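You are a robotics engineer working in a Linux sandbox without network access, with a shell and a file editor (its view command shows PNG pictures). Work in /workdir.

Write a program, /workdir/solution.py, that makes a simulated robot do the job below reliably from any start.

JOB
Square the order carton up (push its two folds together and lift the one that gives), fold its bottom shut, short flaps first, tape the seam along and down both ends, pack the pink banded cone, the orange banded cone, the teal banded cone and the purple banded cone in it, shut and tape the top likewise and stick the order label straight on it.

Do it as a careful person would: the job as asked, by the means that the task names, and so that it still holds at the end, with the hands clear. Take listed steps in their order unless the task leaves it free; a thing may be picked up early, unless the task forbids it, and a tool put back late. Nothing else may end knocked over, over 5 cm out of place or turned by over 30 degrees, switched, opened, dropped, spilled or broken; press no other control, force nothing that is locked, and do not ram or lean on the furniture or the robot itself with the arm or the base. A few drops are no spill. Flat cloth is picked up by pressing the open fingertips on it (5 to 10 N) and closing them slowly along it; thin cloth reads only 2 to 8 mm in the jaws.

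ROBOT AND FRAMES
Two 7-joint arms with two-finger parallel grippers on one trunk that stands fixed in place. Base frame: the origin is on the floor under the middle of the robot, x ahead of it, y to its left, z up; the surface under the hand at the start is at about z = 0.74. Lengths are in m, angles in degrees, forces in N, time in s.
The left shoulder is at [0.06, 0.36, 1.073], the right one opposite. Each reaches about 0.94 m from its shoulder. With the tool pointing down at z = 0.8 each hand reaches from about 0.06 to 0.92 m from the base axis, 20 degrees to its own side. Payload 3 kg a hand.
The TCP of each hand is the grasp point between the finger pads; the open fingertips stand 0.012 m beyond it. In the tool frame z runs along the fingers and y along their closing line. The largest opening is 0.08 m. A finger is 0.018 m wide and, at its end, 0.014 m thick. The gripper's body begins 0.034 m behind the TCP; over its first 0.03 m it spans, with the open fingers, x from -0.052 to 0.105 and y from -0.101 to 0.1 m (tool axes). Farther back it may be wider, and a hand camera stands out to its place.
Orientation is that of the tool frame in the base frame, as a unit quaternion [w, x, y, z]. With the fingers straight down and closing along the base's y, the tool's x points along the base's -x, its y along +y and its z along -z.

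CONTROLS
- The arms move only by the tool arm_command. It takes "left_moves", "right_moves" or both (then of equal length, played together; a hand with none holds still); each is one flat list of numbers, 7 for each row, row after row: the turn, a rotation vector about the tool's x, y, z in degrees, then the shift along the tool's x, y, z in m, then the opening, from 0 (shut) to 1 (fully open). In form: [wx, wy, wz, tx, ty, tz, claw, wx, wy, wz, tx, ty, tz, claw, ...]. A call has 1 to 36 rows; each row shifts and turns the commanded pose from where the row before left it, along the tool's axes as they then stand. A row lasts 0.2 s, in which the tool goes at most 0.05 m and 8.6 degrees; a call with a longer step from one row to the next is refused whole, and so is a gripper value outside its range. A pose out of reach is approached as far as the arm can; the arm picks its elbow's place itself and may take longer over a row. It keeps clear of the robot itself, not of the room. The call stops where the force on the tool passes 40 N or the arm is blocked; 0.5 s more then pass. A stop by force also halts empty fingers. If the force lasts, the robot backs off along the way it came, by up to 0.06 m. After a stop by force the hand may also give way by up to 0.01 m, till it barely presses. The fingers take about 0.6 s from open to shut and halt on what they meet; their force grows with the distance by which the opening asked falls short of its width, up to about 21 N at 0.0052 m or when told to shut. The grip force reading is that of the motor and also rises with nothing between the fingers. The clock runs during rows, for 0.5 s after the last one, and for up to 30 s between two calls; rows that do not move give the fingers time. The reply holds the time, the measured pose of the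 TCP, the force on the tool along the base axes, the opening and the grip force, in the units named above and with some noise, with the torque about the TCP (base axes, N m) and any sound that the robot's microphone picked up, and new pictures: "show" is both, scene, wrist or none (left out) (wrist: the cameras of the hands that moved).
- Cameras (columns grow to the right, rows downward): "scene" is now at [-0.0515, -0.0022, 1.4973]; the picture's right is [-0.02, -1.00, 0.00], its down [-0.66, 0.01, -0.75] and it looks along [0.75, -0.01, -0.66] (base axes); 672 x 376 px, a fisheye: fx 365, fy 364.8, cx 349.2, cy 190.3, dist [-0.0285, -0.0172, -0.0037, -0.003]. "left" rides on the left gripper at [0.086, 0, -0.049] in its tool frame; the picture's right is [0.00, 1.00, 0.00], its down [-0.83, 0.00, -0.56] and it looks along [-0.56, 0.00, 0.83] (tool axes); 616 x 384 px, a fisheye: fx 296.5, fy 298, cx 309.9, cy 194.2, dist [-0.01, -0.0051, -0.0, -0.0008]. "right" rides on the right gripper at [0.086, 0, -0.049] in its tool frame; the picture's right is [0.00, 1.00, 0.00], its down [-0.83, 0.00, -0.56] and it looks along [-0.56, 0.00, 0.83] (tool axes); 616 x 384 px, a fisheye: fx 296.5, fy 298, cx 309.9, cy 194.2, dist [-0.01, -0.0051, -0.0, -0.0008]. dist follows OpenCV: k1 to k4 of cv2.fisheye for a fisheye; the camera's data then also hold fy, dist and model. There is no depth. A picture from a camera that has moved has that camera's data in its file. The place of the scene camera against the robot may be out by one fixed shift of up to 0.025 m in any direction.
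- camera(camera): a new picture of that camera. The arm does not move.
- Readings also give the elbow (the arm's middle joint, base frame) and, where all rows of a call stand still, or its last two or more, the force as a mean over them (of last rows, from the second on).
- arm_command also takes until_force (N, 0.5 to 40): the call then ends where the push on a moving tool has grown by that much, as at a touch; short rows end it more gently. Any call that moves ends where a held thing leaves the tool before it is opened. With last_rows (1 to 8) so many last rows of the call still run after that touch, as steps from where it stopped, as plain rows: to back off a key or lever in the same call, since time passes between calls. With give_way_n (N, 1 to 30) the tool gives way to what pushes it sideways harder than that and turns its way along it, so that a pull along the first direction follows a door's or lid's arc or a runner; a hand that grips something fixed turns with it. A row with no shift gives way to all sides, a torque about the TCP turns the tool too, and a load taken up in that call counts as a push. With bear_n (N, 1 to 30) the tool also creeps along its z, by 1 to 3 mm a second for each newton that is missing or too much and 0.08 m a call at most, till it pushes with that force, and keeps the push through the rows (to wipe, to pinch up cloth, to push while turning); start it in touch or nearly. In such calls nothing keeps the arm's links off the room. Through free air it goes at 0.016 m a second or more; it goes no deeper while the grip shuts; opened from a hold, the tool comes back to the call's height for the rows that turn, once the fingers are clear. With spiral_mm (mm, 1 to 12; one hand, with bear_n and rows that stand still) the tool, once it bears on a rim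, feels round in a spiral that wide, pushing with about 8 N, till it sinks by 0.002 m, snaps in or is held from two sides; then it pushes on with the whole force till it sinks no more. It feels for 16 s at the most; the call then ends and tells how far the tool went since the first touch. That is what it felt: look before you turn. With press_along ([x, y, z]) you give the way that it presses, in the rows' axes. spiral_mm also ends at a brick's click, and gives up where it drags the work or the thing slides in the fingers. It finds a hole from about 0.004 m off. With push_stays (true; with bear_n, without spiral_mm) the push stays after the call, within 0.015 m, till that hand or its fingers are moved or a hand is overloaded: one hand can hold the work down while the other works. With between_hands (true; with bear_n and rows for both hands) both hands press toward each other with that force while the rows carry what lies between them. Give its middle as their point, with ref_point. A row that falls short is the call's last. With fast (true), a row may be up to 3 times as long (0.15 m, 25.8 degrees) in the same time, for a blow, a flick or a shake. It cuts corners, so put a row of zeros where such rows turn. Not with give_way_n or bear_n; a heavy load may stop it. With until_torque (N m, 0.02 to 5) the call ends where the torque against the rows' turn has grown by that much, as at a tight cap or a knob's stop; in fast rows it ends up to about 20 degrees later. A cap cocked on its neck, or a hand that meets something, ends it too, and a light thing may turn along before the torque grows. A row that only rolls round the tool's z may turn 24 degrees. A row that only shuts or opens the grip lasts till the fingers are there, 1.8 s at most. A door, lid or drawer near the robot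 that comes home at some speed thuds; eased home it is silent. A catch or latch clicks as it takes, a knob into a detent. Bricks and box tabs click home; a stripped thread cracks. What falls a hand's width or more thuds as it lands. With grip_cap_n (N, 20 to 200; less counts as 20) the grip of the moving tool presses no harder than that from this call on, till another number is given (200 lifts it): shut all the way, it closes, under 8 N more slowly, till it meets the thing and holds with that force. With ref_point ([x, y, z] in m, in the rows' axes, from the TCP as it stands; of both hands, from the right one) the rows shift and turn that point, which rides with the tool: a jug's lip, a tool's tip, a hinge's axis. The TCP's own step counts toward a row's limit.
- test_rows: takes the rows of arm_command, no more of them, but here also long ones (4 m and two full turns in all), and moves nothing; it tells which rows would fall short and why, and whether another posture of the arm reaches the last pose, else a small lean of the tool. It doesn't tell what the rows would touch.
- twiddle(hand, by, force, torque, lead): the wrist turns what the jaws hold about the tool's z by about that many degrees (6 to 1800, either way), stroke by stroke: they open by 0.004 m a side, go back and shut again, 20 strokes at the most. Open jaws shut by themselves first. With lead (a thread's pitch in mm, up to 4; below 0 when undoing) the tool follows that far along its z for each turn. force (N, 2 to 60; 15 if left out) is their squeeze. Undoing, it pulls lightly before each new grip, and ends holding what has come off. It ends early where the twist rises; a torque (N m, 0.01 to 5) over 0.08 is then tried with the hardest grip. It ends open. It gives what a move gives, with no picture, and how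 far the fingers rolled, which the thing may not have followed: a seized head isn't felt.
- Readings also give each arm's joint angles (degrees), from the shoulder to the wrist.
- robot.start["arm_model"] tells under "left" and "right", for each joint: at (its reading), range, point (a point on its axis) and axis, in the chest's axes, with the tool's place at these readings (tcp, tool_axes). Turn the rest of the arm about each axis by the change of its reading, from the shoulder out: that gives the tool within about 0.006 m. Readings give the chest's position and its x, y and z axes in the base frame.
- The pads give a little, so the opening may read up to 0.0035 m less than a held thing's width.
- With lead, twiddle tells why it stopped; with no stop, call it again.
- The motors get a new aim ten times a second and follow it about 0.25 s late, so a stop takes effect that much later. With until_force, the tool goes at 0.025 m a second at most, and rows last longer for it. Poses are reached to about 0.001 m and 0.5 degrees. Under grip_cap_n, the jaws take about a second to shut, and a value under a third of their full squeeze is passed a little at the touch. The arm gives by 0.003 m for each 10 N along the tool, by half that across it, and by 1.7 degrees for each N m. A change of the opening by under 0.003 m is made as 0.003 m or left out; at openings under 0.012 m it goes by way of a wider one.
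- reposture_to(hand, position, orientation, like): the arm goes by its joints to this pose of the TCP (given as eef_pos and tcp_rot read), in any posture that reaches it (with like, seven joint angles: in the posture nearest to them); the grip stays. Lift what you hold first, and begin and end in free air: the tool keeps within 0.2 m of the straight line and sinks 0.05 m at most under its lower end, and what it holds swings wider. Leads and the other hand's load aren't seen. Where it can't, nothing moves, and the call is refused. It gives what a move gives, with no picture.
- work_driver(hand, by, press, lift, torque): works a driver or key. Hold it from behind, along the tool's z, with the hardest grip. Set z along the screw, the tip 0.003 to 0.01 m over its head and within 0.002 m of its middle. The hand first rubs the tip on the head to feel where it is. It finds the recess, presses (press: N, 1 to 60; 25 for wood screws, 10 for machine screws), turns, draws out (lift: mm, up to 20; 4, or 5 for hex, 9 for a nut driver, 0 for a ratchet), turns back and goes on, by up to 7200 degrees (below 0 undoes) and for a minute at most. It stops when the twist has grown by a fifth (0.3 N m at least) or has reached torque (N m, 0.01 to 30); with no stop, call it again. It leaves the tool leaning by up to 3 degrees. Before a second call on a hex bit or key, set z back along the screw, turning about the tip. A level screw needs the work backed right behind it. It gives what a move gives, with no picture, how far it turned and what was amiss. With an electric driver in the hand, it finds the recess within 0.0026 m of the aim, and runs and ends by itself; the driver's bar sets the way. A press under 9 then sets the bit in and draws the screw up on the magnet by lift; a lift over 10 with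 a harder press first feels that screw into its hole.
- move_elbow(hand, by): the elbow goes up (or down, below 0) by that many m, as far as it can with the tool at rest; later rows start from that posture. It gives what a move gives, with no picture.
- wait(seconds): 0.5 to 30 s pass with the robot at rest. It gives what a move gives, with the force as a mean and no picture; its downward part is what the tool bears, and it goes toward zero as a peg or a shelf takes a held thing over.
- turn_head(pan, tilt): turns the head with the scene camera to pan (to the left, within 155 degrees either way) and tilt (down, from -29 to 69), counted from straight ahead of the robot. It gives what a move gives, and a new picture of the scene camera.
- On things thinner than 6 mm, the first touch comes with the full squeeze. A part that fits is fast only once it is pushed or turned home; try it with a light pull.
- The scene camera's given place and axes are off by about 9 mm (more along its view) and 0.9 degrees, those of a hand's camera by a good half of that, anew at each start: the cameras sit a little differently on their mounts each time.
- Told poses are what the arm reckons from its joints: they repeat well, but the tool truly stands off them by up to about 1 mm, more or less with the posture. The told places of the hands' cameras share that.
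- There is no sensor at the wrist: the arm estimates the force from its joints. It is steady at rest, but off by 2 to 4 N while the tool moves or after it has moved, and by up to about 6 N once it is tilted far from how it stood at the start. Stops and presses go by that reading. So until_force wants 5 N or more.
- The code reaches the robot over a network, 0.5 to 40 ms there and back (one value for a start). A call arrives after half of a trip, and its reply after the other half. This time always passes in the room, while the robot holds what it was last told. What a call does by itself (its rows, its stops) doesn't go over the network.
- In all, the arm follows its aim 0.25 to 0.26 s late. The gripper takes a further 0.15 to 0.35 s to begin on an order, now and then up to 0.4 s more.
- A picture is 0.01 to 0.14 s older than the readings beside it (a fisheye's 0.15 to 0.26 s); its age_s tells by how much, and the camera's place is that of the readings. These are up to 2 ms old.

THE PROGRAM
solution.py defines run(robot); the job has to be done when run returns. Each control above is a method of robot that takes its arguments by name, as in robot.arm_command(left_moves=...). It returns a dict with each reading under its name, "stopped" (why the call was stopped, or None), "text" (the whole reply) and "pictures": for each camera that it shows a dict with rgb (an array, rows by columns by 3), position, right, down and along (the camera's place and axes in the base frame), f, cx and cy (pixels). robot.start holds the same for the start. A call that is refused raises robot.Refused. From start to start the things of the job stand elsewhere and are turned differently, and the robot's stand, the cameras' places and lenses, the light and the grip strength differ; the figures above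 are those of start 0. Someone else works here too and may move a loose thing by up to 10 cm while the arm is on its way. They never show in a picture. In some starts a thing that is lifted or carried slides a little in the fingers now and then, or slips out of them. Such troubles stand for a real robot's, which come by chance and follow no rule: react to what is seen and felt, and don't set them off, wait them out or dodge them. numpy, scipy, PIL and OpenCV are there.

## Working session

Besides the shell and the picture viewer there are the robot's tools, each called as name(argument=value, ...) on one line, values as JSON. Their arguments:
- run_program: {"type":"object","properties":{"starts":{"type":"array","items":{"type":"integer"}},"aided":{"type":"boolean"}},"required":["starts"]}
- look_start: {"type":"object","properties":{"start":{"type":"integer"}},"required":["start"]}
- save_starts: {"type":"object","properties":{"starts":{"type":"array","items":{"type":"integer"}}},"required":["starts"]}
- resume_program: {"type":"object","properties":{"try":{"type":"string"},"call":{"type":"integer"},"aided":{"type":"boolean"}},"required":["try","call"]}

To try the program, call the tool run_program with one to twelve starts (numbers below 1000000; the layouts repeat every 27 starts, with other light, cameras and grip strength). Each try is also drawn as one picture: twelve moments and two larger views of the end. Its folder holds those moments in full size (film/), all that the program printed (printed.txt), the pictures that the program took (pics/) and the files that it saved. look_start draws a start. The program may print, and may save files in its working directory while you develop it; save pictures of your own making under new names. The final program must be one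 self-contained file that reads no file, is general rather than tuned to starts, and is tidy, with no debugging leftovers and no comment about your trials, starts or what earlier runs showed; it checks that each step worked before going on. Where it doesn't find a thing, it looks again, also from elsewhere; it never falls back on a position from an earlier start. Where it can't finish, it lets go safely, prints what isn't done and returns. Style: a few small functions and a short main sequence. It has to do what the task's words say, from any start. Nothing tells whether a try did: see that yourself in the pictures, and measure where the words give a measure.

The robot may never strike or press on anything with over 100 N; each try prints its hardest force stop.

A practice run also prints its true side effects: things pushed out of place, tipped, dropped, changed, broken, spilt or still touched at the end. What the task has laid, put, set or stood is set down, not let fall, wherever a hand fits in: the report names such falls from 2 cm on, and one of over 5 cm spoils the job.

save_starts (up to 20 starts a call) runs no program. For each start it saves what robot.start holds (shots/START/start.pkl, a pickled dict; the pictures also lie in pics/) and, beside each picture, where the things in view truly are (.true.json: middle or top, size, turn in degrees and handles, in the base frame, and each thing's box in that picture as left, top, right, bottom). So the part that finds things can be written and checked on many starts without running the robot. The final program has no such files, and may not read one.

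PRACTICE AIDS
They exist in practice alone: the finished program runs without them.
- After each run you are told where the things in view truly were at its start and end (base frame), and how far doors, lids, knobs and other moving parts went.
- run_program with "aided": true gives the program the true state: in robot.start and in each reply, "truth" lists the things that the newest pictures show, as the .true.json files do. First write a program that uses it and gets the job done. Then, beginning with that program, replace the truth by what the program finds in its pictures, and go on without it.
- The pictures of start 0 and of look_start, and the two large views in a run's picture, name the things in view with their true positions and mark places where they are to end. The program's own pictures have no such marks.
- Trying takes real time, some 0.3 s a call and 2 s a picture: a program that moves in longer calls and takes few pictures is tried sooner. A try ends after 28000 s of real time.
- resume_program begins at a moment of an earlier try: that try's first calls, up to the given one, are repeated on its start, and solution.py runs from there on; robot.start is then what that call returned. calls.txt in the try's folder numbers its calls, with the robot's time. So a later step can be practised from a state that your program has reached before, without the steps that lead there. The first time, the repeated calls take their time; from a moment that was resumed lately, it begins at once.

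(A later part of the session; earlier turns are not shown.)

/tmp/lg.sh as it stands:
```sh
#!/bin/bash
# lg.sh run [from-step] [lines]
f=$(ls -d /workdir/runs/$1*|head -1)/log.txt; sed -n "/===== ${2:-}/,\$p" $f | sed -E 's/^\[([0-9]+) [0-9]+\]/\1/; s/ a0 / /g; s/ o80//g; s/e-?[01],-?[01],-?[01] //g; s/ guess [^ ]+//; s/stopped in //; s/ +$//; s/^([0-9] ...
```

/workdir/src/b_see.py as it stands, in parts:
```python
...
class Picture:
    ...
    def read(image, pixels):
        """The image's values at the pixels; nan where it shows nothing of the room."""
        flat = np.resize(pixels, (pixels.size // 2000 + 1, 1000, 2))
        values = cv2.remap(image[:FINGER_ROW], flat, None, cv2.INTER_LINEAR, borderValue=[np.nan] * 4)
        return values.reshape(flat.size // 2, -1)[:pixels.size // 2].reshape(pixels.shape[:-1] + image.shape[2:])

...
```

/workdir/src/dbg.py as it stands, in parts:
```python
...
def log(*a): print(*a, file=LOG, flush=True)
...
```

View /workdir/runs/098_start2005/film.png

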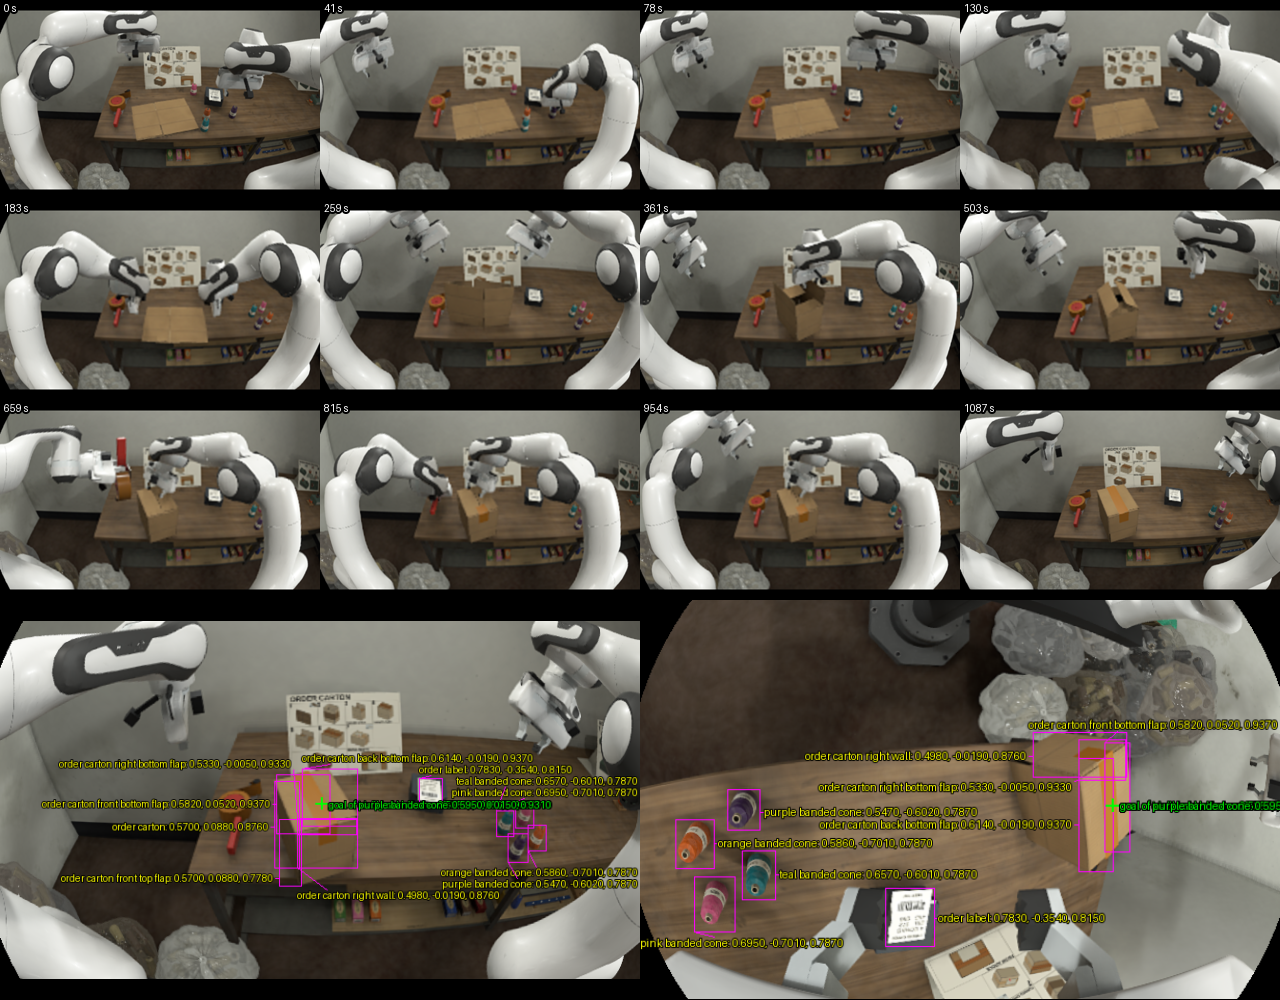

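```bash
cd /workdir && cat > /tmp/snaps.py <<'E'
import sys,glob,re
for r in sorted(sum([glob.glob(f'/workdir/runs/{n}_start*') for n in sys.argv[1:]],[])):
    try: L=open(r+'/log.txt',errors='ignore').read().split('\n')
    except: continue
    for i,l in enumerate(L):
        if l.startswith('  slip') and 'run_tape/roll' in L[i+1]:
            j=i+1
            while j<len(L) and not L[j].startswith('  slip') and 'AGAIN' not in L[j]: j+=1
            seg=L[i+1:j]
            k=[n for n,s in enumerate(seg) if 'bear_down' in s]
            if not k: print(r[-13:],l,'broke'); continue
            top=seg[k[-1]+1]
            pre=[s for s in seg[:k[0]] if 'run_tape/roll' in s][-1]
            pr=[s for s in seg if 'onto_top/press' in s]
            f=lambda s: re.sub(r'.*\| l ','',s)[:80]
            print(r[-13:].lstrip('/s'),l[6:].replace(' mm','').replace(' deg',''),'>',L[j][6:].replace(' mm','').replace(' deg','')[:10],'|',len(pr),f(pr[-1]).split()[0][-4:],'|',' '.join(f(pre).split()[3:7]),'|',' '.join(f(top).split()[1:]).replace('rip, ','r').replace('heard: ',''))
E
python3 /tmp/snaps.py 095 098; sed -n 1,174p src/d_paths.py
```

```text
095_start2005  -1.6 10.7 grip 29.1 >  -1.0 17.4 | 4 1129 | F-7,4,1 o22 T0.51 O22.4 | e1,0,2 a1 F-1,2,5 o22 T-0.33 O21.8 rrrrrip
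095_start2005  -0.9 10.6 grip 29.1 >  0.6 13.7  | 3 1056 | F-9,1,-12 o25 T0.62 O25.2 | e0,0,2 a1 F-2,2,5 o22 T-0.39 O21.8 rrrrrip
095_start2008  -2.4 10.1 grip 38.0 >  -1.3 10.0 | 4 1128 | F-2,0,1 o22 T0.66 O21.8 | e0,0,2 a1 F-3,0,5 o22 T0.31 O21.8 rrrrrip
095_start2008  -0.8 10.0 grip 38.2 >  -0.1 9.9  | 4 1056 | F-3,0,4 o22 T0.65 O21.8 | e1,1,2 a0 F-2,0,1 o22 T0.53 O21.8 rrrrrip
095_start2010  -0.6 7.9 grip 44.3 >  -0.4 8.6  | 4 1130 | F-1,1,8 o22 T0.06 O21.8 | e0,0,3 a1 F-2,2,6 o22 T-0.68 O21.8 rrrrrip
095_start2010  -0.5 8.0 grip 44.1 >  -0.3 8.2  | 3 1057 | F-1,2,4 o22 T-0.07 O21.8 | e1,0,2 a1 F-1,2,3 o22 T-0.50 O21.8 rrrrrip
095_start2011  -0.1 8.4 grip 31.2 >  1.3 9.0 g | 4 1130 | F-4,-1,6 o22 T-0.10 O21.9 | e0,0,2 a1 F-4,-1,4 o22 T-0.39 O21.9 rrrrrip
095_start2011  -1.3 8.2 grip 30.5 >  -0.3 8.3  | 4 1056 | F-3,-1,3 o22 T0.10 O21.9 | e1,-1,1 a1 F-4,-1,4 o22 T-0.59 O21.9 rrrrri
095_start2012  -0.4 5.8 grip 29.7 >  0.5 6.3 g | 4 1130 | F-2,2,7 o22 T-0.01 O21.8 | e0,1,1 a1 F-2,1,6 o22 T-0.37 O21.8 rrrrrip
095_start2012  -0.1 6.4 grip 29.0 >  1.3 6.6 g | 3 1057 | F-2,1,4 o22 T0.10 O21.8 | e0,1,2 a1 F-3,1,7 o22 T-0.47 O21.8 rrrrrip
095_start2016  -1.1 9.9 grip 25.9 >  0.5 10.8  | 4 1130 | F-2,-2,2 o22 T0.15 O21.9 | e1,0,3 a1 F0,-1,4 o22 T-0.14 O21.9 rrrrrip
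095_start2016  -1.5 9.7 grip 25.9 >  0.4 10.2  | 4 1056 | F-1,0,2 o22 T0.24 O21.9 | e0,-1,3 a0 F-2,-1,3 o22 T-0.24 O21.9 rrrrri
095_start2017  -0.2 8.6 grip 30.2 >  0.4 11.5  | 4 1130 | F-6,-3,1 o23 T0.59 O22.6 | e0,0,1 a1 F1,-6,4 o22 T-0.38 O21.8 rrrrrip
095_start2017  -0.9 8.3 grip 30.2 >  -0.8 11.2 | 4 1055 | F-5,-3,3 o23 T0.61 O22.6 | e1,-1,2 a1 F2,-5,4 o22 T-0.35 O21.8 rrrrrip
095_start2021  -1.4 9.5 grip 25.7 >  -0.2 10.4 | 4 1130 | F-1,3,4 o22 T0.25 O21.8 | e0,0,2 a1 F-2,2,4 o22 T-0.12 O21.8 rrrrrip
095_start2021  -1.1 12.7 grip 26.6 >  0.2 14.2  | 4 1056 | F-3,4,2 o22 T0.40 O21.8 | e0,1,1 a1 F-2,3,6 o22 T-0.25 O21.8 rrrrrip
095_start2024  -0.0 15.2 grip 25.3 >  2.8 29.0  | 5 1130 | F-2,-2,4 o22 T0.34 O21.9 | e0,0,2 a1 F-2,-2,4 o22 T-0.02 O21.9 rrrrrip
095_start2024  -2.0 22.9 grip 24.3 >  -0.5 24.2 | 4 1055 | F-2,-1,7 o22 T0.31 O21.9 | e1,0,2 a1 F-2,-2,6 o22 T-0.10 O22.0 rrrrrip
098_start2003  -0.2 9.2 grip 31.0 >  1.3 9.7 g | 4 1131 | F-2,-1,2 o22 T0.34 O21.9 | e0,-1,2 a1 F-1,-1,1 o22 T-0.08 O21.9 rrrrrip
098_start2005  -1.2 10.9 grip 29.3 >  0.2 18.7  | 4 1130 | F-4,4,3 o23 T0.27 O22.8 | e0,0,2 a1 F-3,4,4 o22 T-0.57 O21.8 snap
098_start2005  -2.2 11.4 grip 28.5 >  1.5 18.8  | 3 1131 | F-7,6,2 o22 T0.35 O22.4 | e-1,-1,2 a1 F-2,2,5 o22 T-0.61 O21.8 snap
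098_start2005  -0.7 10.2 grip 29.2 >  3.7 14.6  | 3 1134 | F-7,5,0 o23 T0.40 O22.8 | e1,2,2 a0 F2,6,4 o22 T0.03 O21.8 rrrrrip
098_start2008  -1.7 10.5 grip 37.7 >  -0.8 10.8 | 4 1129 | F-3,0,3 o22 T0.71 O21.8 | e0,0,3 a1 F-3,-1,3 o22 T0.23 O21.8 rrrrrip
098_start2010  0.7 8.0 grip 43.8 >  -0.0 8.4  | 4 1131 | F0,2,1 o22 T0.02 O21.8 | e0,0,2 a1 F0,2,4 o22 T-0.46 O21.8 rrrrrip
098_start2016  -1.6 9.2 grip 26.4 >  1.8 9.5 g | 4 1129 | F-2,-1,4 o22 T0.12 O21.9 | e0,0,3 a1 F-1,-1,4 o22 T-0.11 O21.9 rrrrri
098_start2021  -1.4 10.1 grip 25.7 > the tape g | 4 1130 | F-2,3,4 o22 T0.41 O21.8 | e0,0,2 a1 F-1,3,4 o22 T-0.12 O21.8 rrrrrip


# ---------------------------------------------------------------- paths, each in the frame of the thing it works on

def slanted(way, degrees, x):
    """The tool's axes with the fingers along a level way, dipped by that much."""
    return frame(way * cos(degrees) - Z * sin(degrees), x)


def footprint(points):
    """Points all over a carton with these corners, below the table's top so that its edge counts too."""
    inner = [point * part for point in points for part in (0, 0.5)]
    return np.vstack(outline(*points, points[0], piece=0.09) + inner) * [1, 1, 0] - 0.05 * Z


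def drag_paths(up):
    """Shut fingertips on both ends of the flat carton."""
    return pair(tip_pose(vec(0, 0.15, 0.014 + up), rot(X, 8) @ frame(-Z, Y)))


def fold_paths(angle, gap):
    """Fingertips against the folds of the lying carton that is opened by the angle.

    The fingers lean so that the left ones push only the lower sheet and the right ones only the upper.
    The left hand gives way as the rising wall meets its palm."""
    def tip(side, t, z, lean):
        axes = rot(X, lean) @ frame(-Z, Y * side)
        return [tip_pose(vec(0, side * (t + gap), z) + 0.009 * axes[:, 0], axes)]

    palm = max(0, 0.034 - 0.055 * cos(angle) / sin(angle))
    height = 0.15 * sin(angle) + np.interp(angle, (10, 30, 55, 86), (0.002, -0.004, -0.005, -0.007))
    return {"left": tip(1, 0.183 + palm, 0.002 + palm / 2, -6),
            "right": tip(-1, 0.033 + 0.15 * cos(angle) + 0.008 * sin(angle), height, np.interp(angle, (12, 45), (-8, 0)))}


def pinch_path(angle, side):
    """The hand of that side on its way to the upper bottom flap of the lying carton."""
    point, axes = vec(-0.117, 0.12 - 0.15 * cos(angle), 0.012 + 0.15 * sin(angle)), slanted(X, 35, Y * side) @ rot(Y, 15)
    ready = point - 0.05 * axes[:, 2], axes
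    return [raised(ready, 0.06), ready, (point, axes)]


def stand_path(angle, side):
    point, axes = pinch_path(angle, side)[-1]
    pivot = vec(0.135, point[1], 0)
    return [(pivot + rot(Y, turn) @ (point - pivot) - X * 0.2 * turn / 90 + Z * min(0.015, turn / 1000),
             rot(Y, turn * 55 / 90) @ axes) for turn in np.linspace(7.5, 90, 12)]


def diagonal(angle):
    """Half the standing carton's diagonal between its first folds, and its turn from the long walls."""
    corner = corners(angle, 0)[0]
    return np.linalg.norm(corner), np.degrees(np.arctan2(corner[1], corner[0]))


def corner_pose(angle, gap=0.0):
    """Shut fingertips on a fold of the standing carton, whose diagonal lies along t."""
    return tip_pose(vec(0, diagonal(angle)[0] + 0.002 + gap, 0.16), slanted(-Y, 12, Z))


def clasp(height, gap, roll=0.0, dip=7):
    """Fingertips on both long walls, nearly level so that their pads bear, with the hands rolled about t."""
    return {hand: [tip_pose(vec(0, (0.08 + gap) * side, height), rot(Y, roll) @ slanted(-Y * side, dip * cos(roll), Z))]
            for hand, side in SIDE.items()}


def high_clasp(top, gap):
    """Just under the shut carton's top and toward its near end, to keep the hands off the things beside it."""
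    return Spot(-0.04, 0, 0, 0).paths(clasp(top - 0.013, gap, dip=13))


def flap_pose(hinge, out, angle, radius, axes, face, gap=0.0, finger=0):
    """Fingertips on the outer (face 1) or inner (-1) side of a flap that is folded inward by that angle."""
    along, normal = Z * cos(angle) - out * sin(angle), (out * cos(angle) + Z * sin(angle)) * face
    gap += 0.002 + 0.009 * abs(normal @ axes[:, 0]) + 0.007 * abs(normal @ axes[:, 1])
    if face > 0:
        lean = np.degrees(np.arcsin(-axes[:, 2] @ out))
        gap += (FLAP - radius) * np.tan(np.radians(max(0, -angle - lean)))
    return tip_pose(hinge + radius * along + gap * normal + finger * 0.047 * axes[:, 1] * np.sign(axes[:, 1] @ out), axes)


def short_pose(top, angle, face, gap=0.0):
    axes = rot(Y, 5) @ frame(-Z, Y * cos(20) + X * sin(20))
    radius = np.interp(angle, (0, 90, 170), (0.058, 0.04, 0.033))
    return flap_pose(vec(0.107, 0, top - 0.004), X, angle, radius, axes, face, gap, finger=1)


def long_pose(top, angle, face, gap=0.0):
    axes = slanted(-Y, 27 if face > 0 else 75, Y)
    return flap_pose(vec(0, 0.077, top), Y, angle, np.interp(angle, (0, 30, 90), (0.058, 0.043, 0.038)), axes, face, gap)


def pin_pose(top, s, t, heading, lean, up):
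    """Fingertips on the shut flaps, pointing toward the heading."""
    way = rot(Z, heading) @ X
    return tip_pose(vec(s, t, top + 0.002 + 0.009 * sin(lean) + up), slanted(way, 90 - lean, -way))


ROLLER = vec(0.184, 0.034, 0)    # the tape gun's roller, from the grasp on its handle
HUB = vec(0.0772, -0.027, -0.0246)    # and the middle of its roll's upper face
PRYING = 0.00035                 # the jaws open by this for each degree that the handle is twisted between them
WAY_IN = [(0.03, 0.06, 0, 0.14), (-0.06, 0.04, 0, 0.04), (-0.135, 0.03, -3), (-0.135, -0.05, -3)]
NEAR_END = [(-0.12, -depth, -3) for depth in (0.05, 0.03, 0.01)]    # the roller's places and leans on the end walls
FAR_END = [(0.12, -depth, 58) for depth in (0.012, 0.031, 0.05)]
DROOP = 14                       # the gun's weight turns it in the jaws, by up to twice this
GUN = np.vstack([ring(ROLLER + Z * z, 0.012, 4) for z in (-0.03, 0.03)] + [ring(vec(0.077, -0.026, z), 0.056) for z in (-0.03, 0.03)]
                + [lattice((-0.11, -0.06), (-0.012, 0.012), 0)]) @ rot(Y, DROOP)


def roller_pose(top, s, z, lean, t=0.0, slide=0.0, droop=DROOP, pry=0.0):
    """The left hand with the gun's roller at s along the seam and z over it, the handle leaning forward.

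    The gun has slid along the jaws, drooped between them and pried them apart by the last three."""
    axes = rot(Y, lean) @ frame(-Y, -Z)
    return vec(s, t, top + z) - axes @ (ROLLER + X * slide), axes @ rot(Z, pry) @ rot(Y, droop)


def handle_pose(up=0.0, ahead=0.0, lean=8):
    """The left hand round the lying gun's handle, leaning back so that its camera can see the roll."""
    return vec(ahead - 0.182, 0.033, 0.03 + up), frame(-Z, X) @ rot(Y, lean)


def fallen_poses(dip, skew):
    """The pose to take a lying cone by, and the one that then stands it up."""
    axes = slanted(-X, dip, X)
    return (vec(0.0225, 0, 0.018), rot(Z, skew) @ axes), (Z * 0.07, rot(Y, -95) @ axes)


def packing_poses(s, t):
    """The axes to take a cone with, and the pose that stands it there with the hand clear of the walls."""
    axes, lean = rot(X, 333 * t - 5) @ frame(-Z, -Y), rot(Y, -7 * np.sign(s))
    return axes, (vec(s, t, 0.008) + lean @ Z * 0.086, lean @ axes)


def label_pose(point, dip):
    return point, slanted(X, dip, -Y) @ rot(Y, 15)


def lay_path():
    """The label's near end, as the label is rolled down beside the seam."""
    steps = [(0.057 - 0.106 * cos(slope), 0.106 * sin(slope), dip) for slope, dip in ((44, 35), (36, 35), (28, 38), (20, 42))]
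    return [label_pose(vec(s, -0.037, UPRIGHT + 0.002 + z), dip) for s, z, dip in steps + [(-0.043, 0.03, 48)]]


# What a step wants room for, how the carton may be turned for it, and what is to be taken from beside the carton.
Need = namedtuple("Need", "paths body yaws takes", defaults=(None,))
BOX = footprint(corners(90, 0))
FLAT = np.vstack(rectangle((-0.135, 0.135), (-0.183, 0.183), 0) + [lattice((-0.07, 0, 0.07), np.linspace(-0.12, 0.12, 5), 0)])
STANDING = Spot(0, 0.03, 0, 0).paths({"right": pinch_path(29, -1) + stand_path(29, -1)[::4]})    # opening moves it to the left
OPENING = Need(joined(fold_paths(2, 0.01), fold_paths(86, 0), STANDING),
               np.vstack([FLAT, lattice((-0.11, 0.09), (-0.07, 0.17), -0.05), vec(-0.02, -0.19, -0.05)]), (-50, 28))
LABELLING = Need(joined({"right": lay_path()}, high_clasp(UPRIGHT, 0.025)), BOX, (-15, 25), "label")
LIFTING = Need(joined(*[clasp(height, gap, -180) for height, gap in ((0.155, 0.025), (0.117, 0.025), (0.117, 0))]), BOX, (-12, 20))
LOWERING = Need(joined(clasp(0.08, 0.025), clasp(0.08, 0)), BOX, (-12, 20))


def sealing(top):
    first = 0 if top == INVERTED else -55
    gun = {"left": [roller_pose(top, *place) for place in (*WAY_IN[::3], (-0.1, 0.01, 12))]
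           + [roller_pose(top, 0.125, -0.05, 58, droop=droop) for droop in (DROOP, 2 * DROOP)]}
    flaps = pair(raised(short_pose(top, first / 2, 1, 0.012), 0.035), long_pose(top, first, 1, 0.015))
    return Need(joined(gun, flaps), np.vstack([BOX, swept(gun, GUN)]), (-4, 24), "gun")


SQUARING_TURN = 15               # the carton is turned to the right by this much while it is squared


def squaring():
    """In the frame that has the squared carton's diagonal along t."""
    start, square = Spot(0, 0, SQUARING_TURN, 0), Spot(0, 0, 90 - diagonal(90)[1], 0)
    thin, wide = (Spot(0, 0, 90 - diagonal(angle)[1], 0).place(footprint(corners(angle, 0))) for angle in (22, 125))
    paths = joined(start.paths(pair(corner_pose(22, 0.04))), pair(corner_pose(80, 0.04)),
                   square.paths(pair(raised(short_pose(INVERTED, 0, 1, 0.012), 0.035), short_pose(INVERTED, 170, 1))))
    return Need(paths, np.vstack([start.place(thin), start.place(wide) + 0.06 * Z, wide + 0.06 * Z, square.place(BOX)]), (-35, -10))
```

```bash
cd /workdir && cat > /tmp/snaps2.py <<'E'
import sys,glob,re
rows=[]
for r in sorted(sum([glob.glob(f'/workdir/runs/{n:03d}_start*') for n in range(int(sys.argv[1]),99)],[])):
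    try: L=open(r+'/log.txt',errors='ignore').read().split('\n')
    except: continue
    for i,l in enumerate(L):
        if l.startswith('  slip') and 'run_tape/roll' in L[i+1]:
            j=i+1
            while j<len(L) and not L[j].startswith('  slip') and 'AGAIN' not in L[j]: j+=1
            seg=L[i+1:j]
            k=[n for n,s in enumerate(seg) if 'run_tape/run_tape' in s]
            if not k: continue
            pre=seg[k[0]-1]
            top=[s for s in seg[k[0]:] if 'run_tape/roll' in s]
            fit=[s for s in L[:i] if ' card ' in s and 'true' in s]
            if not fit or not top: continue
            f=lambda s: re.sub(r'.*\| l ','',s)[:80]
            st=int(r.split('start')[1])
            rows.append((st%27,r.split('/')[-1],l[6:].replace(' mm','').replace(' deg',''),fit[-1].split(' card ')[1].split()[0],fit[-1].split('true ')[1].split()[0],' '.join(f(pre).split()[0:7]),'SNAP' if 'snap' in top[0] else ''))
for r in sorted(rows): print(*r)
E
python3 /tmp/snaps2.py 78 | awk '{print}' | cut -c1-150 | sed 's/_start/ /; s/grip //' | awk '{o=$NF; if (o=="SNAP") o=$(NF-1); print}' | grep -E "O2[2-9]\.[2-9]|O2[3-9]|SNAP"; python3 /tmp/snaps2.py 78 | wc -l;  python3 /tmp/snaps2.py 78 | awk '{print $1}' | uniq -c | tr '\n' ';'
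```

```text
7 098 2005  -0.7 10.2 29.2 597,17,20.9 597,18,19.3 509,-16,1137 e-1,0,2 a1 F-7,5,0 o23 T0.40 O22.8 
7 098 2005  -1.2 10.9 29.3 595,18,20.8 594,18,19.9 508,-15,1133 e1,1,1 a1 F-4,4,3 o23 T0.27 O22.8 SNAP
7 098 2005  -2.2 11.4 28.5 596,17,20.8 596,18,19.9 509,-14,1134 e0,2,1 a1 F-7,6,2 o22 T0.35 O22.4 SNAP
8
      1 5;      3 7;      1 10;      1 12;      1 18;      1 23;
```

```bash
cd /workdir && ls runs | awk -F_ '{print $1}' | uniq -c | tail -30 | tr '\n' ';'; ls runs/095_start2005 runs/090* | head -20; cat src/dbg.py; cat /tmp/ev.sh
```

```text
      1 069;      1 070;      3 071;      1 072;      1 073;      4 074;      1 075;      8 076;      1 077;      1 078;      1 079;      1 080;      1 081;      6 082;      6 083;      5 084;      1 085;      1 086;      4 087;     10 088;      6 089;      8 090;      1 091;      1 092;      1 093;     10 094;     10 095;      1 096;      1 097;      6 098;runs/090_start209:
calls.txt
f007.pkl
f008.pkl
f009.pkl
f010.pkl
f012.pkl
f014.pkl
f016.pkl
f018.pkl
f020.pkl
f022.pkl
f024.pkl
f026.pkl
f028.pkl
f030.pkl
f032.pkl
f034.pkl
f035.pkl
f039.pkl

# ---- debugging
import pickle, sys, time, os, traceback
np.set_printoptions(precision=4, suppress=True, linewidth=220)
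TRUTH = {}; SEEN = {}; LOG = open('log.txt', 'w'); NPIC = [0]; NCALL = [0]
def log(*a): print(*a, file=LOG, flush=True)
def where(k=2):
    f = sys._getframe(k); names = []
    while f and f.f_code.co_name != 'run':
        if f.f_code.co_name not in ('call', 'dcall', 'move', 'shift', 'dmove', '<lambda>', '<listcomp>', '<dictcomp>', 'dev_run', 'dlocate', 'dplan', 'grip', '<genexpr>'): names.append(f.f_code.co_name)
        f = f.f_back
    return '/'.join(names[::-1][-2:])
_move, _call, _picture, _locate, _plan = Bot.move, Bot.call, Bot.picture, locate, Room.plan
fmt = lambda s: '%.0f,%.0f,%.1f' % (s[0] * 1000, s[1] * 1000, s[2])
def note(rep):
    for t in rep.get('truth') or []:
        if isinstance(t, dict): TRUTH[t['name']] = t
def dcall(self, control, **a):
    NCALL[0] += 1
    try: r = _call(self, control, **a)
    except Exception as e: log('REFUSED', where(), control, str(e)[:150]); raise
    for l in self.reply['text'].split('\n'):
        if 'out of reach' in l: log('  SHORT', where(), l[:6], l[l.find('row'):][:110])
    if control == 'reposture_to' and (self.reply['stopped'] or np.abs(np.subtract(a['like'], self.reply[a['hand'] + '_joint angles'])).max() > 25):
        log('  swing', a['hand'], np.round(a['like']), 'got', np.round(self.reply[a['hand'] + '_joint angles']), self.reply['stopped'] or '')
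    return r
def dmove(self, paths, *a, **k):
    r = _move(self, paths, *a, **k); rep = self.reply; w = where(); s = '[%d %.0f] %s' % (NCALL[0], rep['clock'], w); bad = not r
    for h, path in paths.items():
        q, Q = path[-1] if isinstance(path, list) else path; p, R = self.pose(h)
        ang = np.degrees(np.linalg.norm(Rotation.from_matrix(R.T @ Q).as_rotvec()))
        s += ' | %s %s e%s a%.0f F%s o%.0f' % (h[0], ','.join('%.0f' % v for v in p * 1000), ','.join('%.0f' % v for v in (p - q) * 1000), ang, ','.join('%.0f' % v for v in self.force(h)), self.opening(h) * 1000)
        if ('run_tape' in w or 'roll' in w) and h == 'left': s += ' T%.2f O%.1f' % (vec(*rep['left_torque']) @ R[:, 2], self.opening(h) * 1000)
        if ang > 4 or np.linalg.norm(p - q) > .015: s += ' !q' + ','.join('%.0f' % v for v in rep[h + '_joint angles']); bad = True
    heard = [l[:60] for l in rep['text'].split('\n') if l.startswith('heard')]
    if bad or heard or not ('fly' in w or 'clear' in w.split('/')[-1:] or 'survey' in w): log(s.replace('-0,', '0,').replace('-0 ', '0 '), ('STOP ' + rep['stopped'][:70]) if rep['stopped'] else '', *heard)
    return r
def dpicture(self, hand):
    self.call('wait', seconds=0.5); NCALL[0] += 1
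    rep = self.robot.camera(camera=hand); data = rep['pictures'][hand]; TRUTH.clear(); note(rep); NPIC[0] += 1
    for n, t in TRUTH.items():
        if n in ('order label', 'label feeder', 'red tape gun') or 'banded cone' in n:
            v = vec(*t['centre'], t.get('yaw', 0) / 1000 * ('cone' not in n), t.get('tilt', 0) / 1000) * 1000
            if n in SEEN and np.abs(v - SEEN[n]).max() > 4 and not (n == 'red tape gun' and self.opening('left') < .03): log('  MOVED', where(), n, np.round(SEEN[n]), np.round(v))
            if not (n == 'red tape gun' and self.opening('left') < .03): SEEN[n] = v
    pickle.dump(dict(data=data, mount=self.mount[hand], white=self.white[hand], truth=dict(TRUTH), hand=hand), open('p%03d_%s_%s.pkl' % (NPIC[0], where().replace('/', '.'), hand), 'wb'))
    p = Picture(data, self.mount[hand], self.white[hand]); p.truth = dict(TRUTH); p.n = NPIC[0]; return p
def true_carton(T):
    P = {k: np.array(t['centre'] if 'wall' in n else t['pivot']) for k in ('left', 'right', 'front', 'back') for n, t in T.items() if n.startswith('order carton ' + k) and ('flap' in n or 'centre' in t)}
    A = [unit(t['axis']) for n, t in T.items() if 'flap' in n and n.split()[2] in ('front', 'back')]
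    C = [(P[a] + P[b]) / 2 for a, b in (('left', 'right'), ('front', 'back')) if a in P and b in P]
    return fmt([*C[-1][:2], (np.degrees(np.arctan2(A[0][1], A[0][0])) + 60) % 180 - 60]) if C and A else '?'
def dlocate(pictures, shape, guess, spread, angles=(0, 0)):
    f = _locate(pictures, shape, guess, spread, angles); T = {}
    for p in pictures: T.update(getattr(p, 'truth', {}))
    w = where(); c = 'carton' if any('card' == k for k in shape(0).patches) else ''
    log('  fit', w, [getattr(p, 'n', 0) for p in pictures if hasattr(p, 'n')], *shape(0).patches, fmt(f.spot), 'a%.0f c%.2f s%.2f' % f[1:], 'guess', fmt(guess), *(['true', true_carton(T), ' '.join('%s=%.0f' % (''.join(x[0] for x in n[13:].split()), t['now']) for n, t in sorted(T.items()) if 'now' in t and abs(t['now']) > 1.5)] if c and T else []))
    if hasattr(pictures[0], 'n'): pickle.dump(dict(pics=[p.n for p in pictures], lines=[f.spot.place(l) for l in shape(f.angle).lines], fit=(tuple(f.spot), *f[1:]), guess=tuple(guess), spread=spread, angles=angles, shape=(shape.__qualname__.split('.')[0], {k: c.cell_contents for k, c in zip(shape.__code__.co_freevars, shape.__closure__ or ()) if k in ('top', 'out')})), open('f%03d.pkl' % pictures[-1].n, 'wb'))
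    return f
def dplan(self, *a):
    s, c = _plan(self, *a); log('  plan', where(), fmt(s), 'cost %.2f here %.2f' % (c(s), c(self.spots['carton']))); return s, c
Bot.move, Bot.call, Bot.picture, locate, Room.plan = dmove, dcall, dpicture, dlocate, dplan
_slip = gun_slip
def gun_slip(bot):
    r = _slip(bot); log('  slip %.1f mm %.1f deg grip %.1f' % (r['slide'] * 1000, r['droop'], bot.reply['left_finger_force'])); return r
_taped = taped
def taped(room, pictures, points):
    r = _taped(room, pictures, points); P = room.spots['carton'].place(points + Y * .006)
    log('  taped', where(), [p.n for p in pictures], r, ''.join('%d' % min(9, v * 10) for v in np.nan_to_num([p.sample(P, 'tape') for p in pictures]).max(0)))
    pickle.dump((pictures[0].n, tuple(room.spots['carton']), points), open('tape%03d.pkl' % pictures[0].n, 'wb')); return r
_attempts = attempts; ONCE = []
def attempts(what, count=3):
    for k in _attempts(what, count):
        if k > ('could not be slid' in what or 'would not stay' in what or 'brought' in what): log('AGAIN', what)
        if k and any(w in what for w in ONCE): raise Failed('debug stop')
        yield k
def dev_run(robot, steps, resume=None):
    """steps: list of (name, fn(room)); resume: (run folder, step name)"""
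    if resume:
        st = pickle.load(open('/workdir/runs/%s/st_%s.pkl' % resume, 'rb')); start = dict(robot.start)
        robot.start.update({k: v for k, v in pickle.load(open('/workdir/shots/0/start.pkl', 'rb')).items() if k not in start})
    bot = Bot(robot); room = Room(bot)
    if resume:
        bot.aim, bot.claw, bot.mount, bot.white, NCALL[0], NPIC[0] = st['bot']; room.spots = {k: Spot(*v) for k, v in st['spots'].items()}; room.__dict__.update(st['more']); room.gun_place = room.spots['gun']
        steps = steps[[n for n, _ in steps].index(resume[1]):]
    for name, fn in steps:
        pickle.dump(dict(bot=(bot.aim, bot.claw, bot.mount, bot.white, NCALL[0], NPIC[0]), spots={k: tuple(v) for k, v in room.spots.items()}, more={k: v for k, v in room.__dict__.items() if k in ('angle',)}), open('st_%s.pkl' % name, 'wb'))
        log('=====', name, 'after call', NCALL[0])
        try: fn(room)
        except Exception as e: log(traceback.format_exc()[-500:]); print('FAILED', name, repr(e)[:100]); return
#!/bin/bash
# ev.sh run [from]: only the events
/tmp/lg.sh $1 "${2:-}" 2000 | grep -E "=====|AGAIN|STOP|!q|REFUSED|  swing |SHORT|MOVED.*(label|gun)|Failed|Error|slip|${3:-zzz}" | grep -vE "(put_cone|flip).*changed by|^=====|^  slip|^[0-9]+ [a-z_/]+ [|][^!S]*$"  | cut -c1-${W:-150}
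```

```bash
cd /workdir && sed -i "s/range(int(sys.argv\[1\]),99)/range(int(sys.argv[1]),199)/" /tmp/snaps2.py && cat > /tmp/snaps2.py <<'E'
import sys,glob,re
rows=[]
for r in sorted(sum([glob.glob(f'/workdir/runs/{n:03d}_start*') for n in range(int(sys.argv[1]),199)],[])):
    try: L=open(r+'/log.txt',errors='ignore').read().split('\n')
    except: continue
    for i,l in enumerate(L):
        if l.startswith('  slip') and 'run_tape/roll' in L[i+1]:
            j=i+1
            while j<len(L) and not L[j].startswith('  slip') and 'AGAIN' not in L[j]: j+=1
            seg=L[i+1:j]
            k=[n for n,s in enumerate(seg) if 'run_tape/run_tape' in s]
            if not k: continue
            pre=seg[k[0]-1]
            top=[s for s in seg[k[0]:] if 'run_tape/roll' in s]
            fit=[s for s in L[:i] if ' card ' in s]
            if not fit or not top: continue
            f=lambda s: re.sub(r'.*\| l ','',s)[:80]
            st=int(r.split('start')[1])
            rows.append((st%27,r.split('/')[-1],l[6:].replace(' mm','').replace(' deg',''),fit[-1].split(' card ')[1].split()[0],' '.join(f(pre).split()[0:7]),'SNAP' if 'snap' in top[0] else ''))
for r in sorted(rows): print(*r)
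E
python3 /tmp/snaps2.py 82 > /tmp/s.txt; wc -l /tmp/s.txt; sed 's/_start/ /; s/grip //' /tmp/s.txt | grep -E "O2[2-9]\.[2-9]|O2[3-9]|SNAP" | cut -c1-130; awk '{print $1}' /tmp/s.txt | uniq -c | tr -s ' ' | tr '\n' ';'
```

```text
8 /tmp/s.txt
7 098 2005  -0.7 10.2 29.2 597,17,20.9 509,-16,1137 e-1,0,2 a1 F-7,5,0 o23 T0.40 O22.8 
7 098 2005  -1.2 10.9 29.3 595,18,20.8 508,-15,1133 e1,1,1 a1 F-4,4,3 o23 T0.27 O22.8 SNAP
7 098 2005  -2.2 11.4 28.5 596,17,20.8 509,-14,1134 e0,2,1 a1 F-7,6,2 o22 T0.35 O22.4 SNAP
 1 5; 3 7; 1 10; 1 12; 1 18; 1 23;
```

```bash
cd /workdir && sed -i "s#'run_tape/run_tape' in s#'/run_tape | r' in s#" /tmp/snaps2.py; python3 /tmp/snaps2.py 82 > /tmp/s.txt; wc -l /tmp/s.txt; sed 's/_start/ /; s/grip //' /tmp/s.txt | grep -E "O2[2-9]\.[2-9]|O2[3-9]|SNAP" | cut -c1-130; awk '{print $1}' /tmp/s.txt | uniq -c | tr -s ' ' | tr '\n' ';'
```

```text
122 /tmp/s.txt
0 088 189  0.1 7.1 29.1 471,4,12.4 378,-17,1055 e-2,-1,2 a2 F-3,-3,2 o24 T-1.18 O23.8 
7 094 1006  -0.9 29.2 20.2 594,16,19.1 504,-14,1133 e-2,0,-1 a2 F-9,3,-4 o25 T0.86 O24.9 
7 094 1006  -1.4 28.4 19.7 593,6,20.3 483,-34,1058 e-22,-8,-2 a5 F-2,-2,1 o23 T0.35 O22.6 
7 095 2005  -0.9 10.6 29.1 587,14,20.4 498,-19,1055 e-2,0,-4 a1 F-9,1,-12 o25 T0.62 O25.2 
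7 095 2005  -1.6 10.7 29.1 600,12,18.8 511,-17,1133 e-1,1,1 a1 F-7,4,1 o22 T0.51 O22.4 
7 098 2005  -0.7 10.2 29.2 597,17,20.9 509,-16,1137 e-1,0,2 a1 F-7,5,0 o23 T0.40 O22.8 
7 098 2005  -1.2 10.9 29.3 595,18,20.8 508,-15,1133 e1,1,1 a1 F-4,4,3 o23 T0.27 O22.8 SNAP
7 098 2005  -2.2 11.4 28.5 596,17,20.8 509,-14,1134 e0,2,1 a1 F-7,6,2 o22 T0.35 O22.4 SNAP
18 094 1017  -0.5 7.5 35.8 376,-96,-3.9 284,-90,1062 e1,0,2 a0 F-4,-1,6 o22 T0.19 O21.8 SNAP
18 094 1017  -0.6 7.1 36.1 338,-91,1.4 243,-94,1054 e-2,-1,1 a2 F-9,-1,8 o24 T-1.02 O24.1 
19 090 235  -2.2 10.4 28.5 592,140,26.1 506,99,1060 e-3,1,1 a1 F-10,6,4 o23 T0.64 O22.9 
19 095 2017  -0.2 8.6 30.2 606,78,22.9 520,42,1134 e-1,0,1 a1 F-6,-3,1 o23 T0.59 O22.6 
19 095 2017  -0.9 8.3 30.2 591,42,17.9 502,14,1059 e0,1,1 a1 F-5,-3,3 o23 T0.61 O22.6 
24 090 213  -3.4 13.7 36.6 549,49,16.7 458,22,1057 e-3,0,0 a2 F-8,-3,0 o22 T1.05 O22.5 
 4 0; 4 1; 3 2; 4 3; 3 4; 3 5; 2 6; 10 7; 3 8; 2 9; 8 10; 4 11; 11 12; 7 13; 6 14; 5 15; 2 16; 2 17; 12 18; 6 19; 2 20; 2 21; 2 22; 7 23; 2 24; 2 25; 4 26;
```

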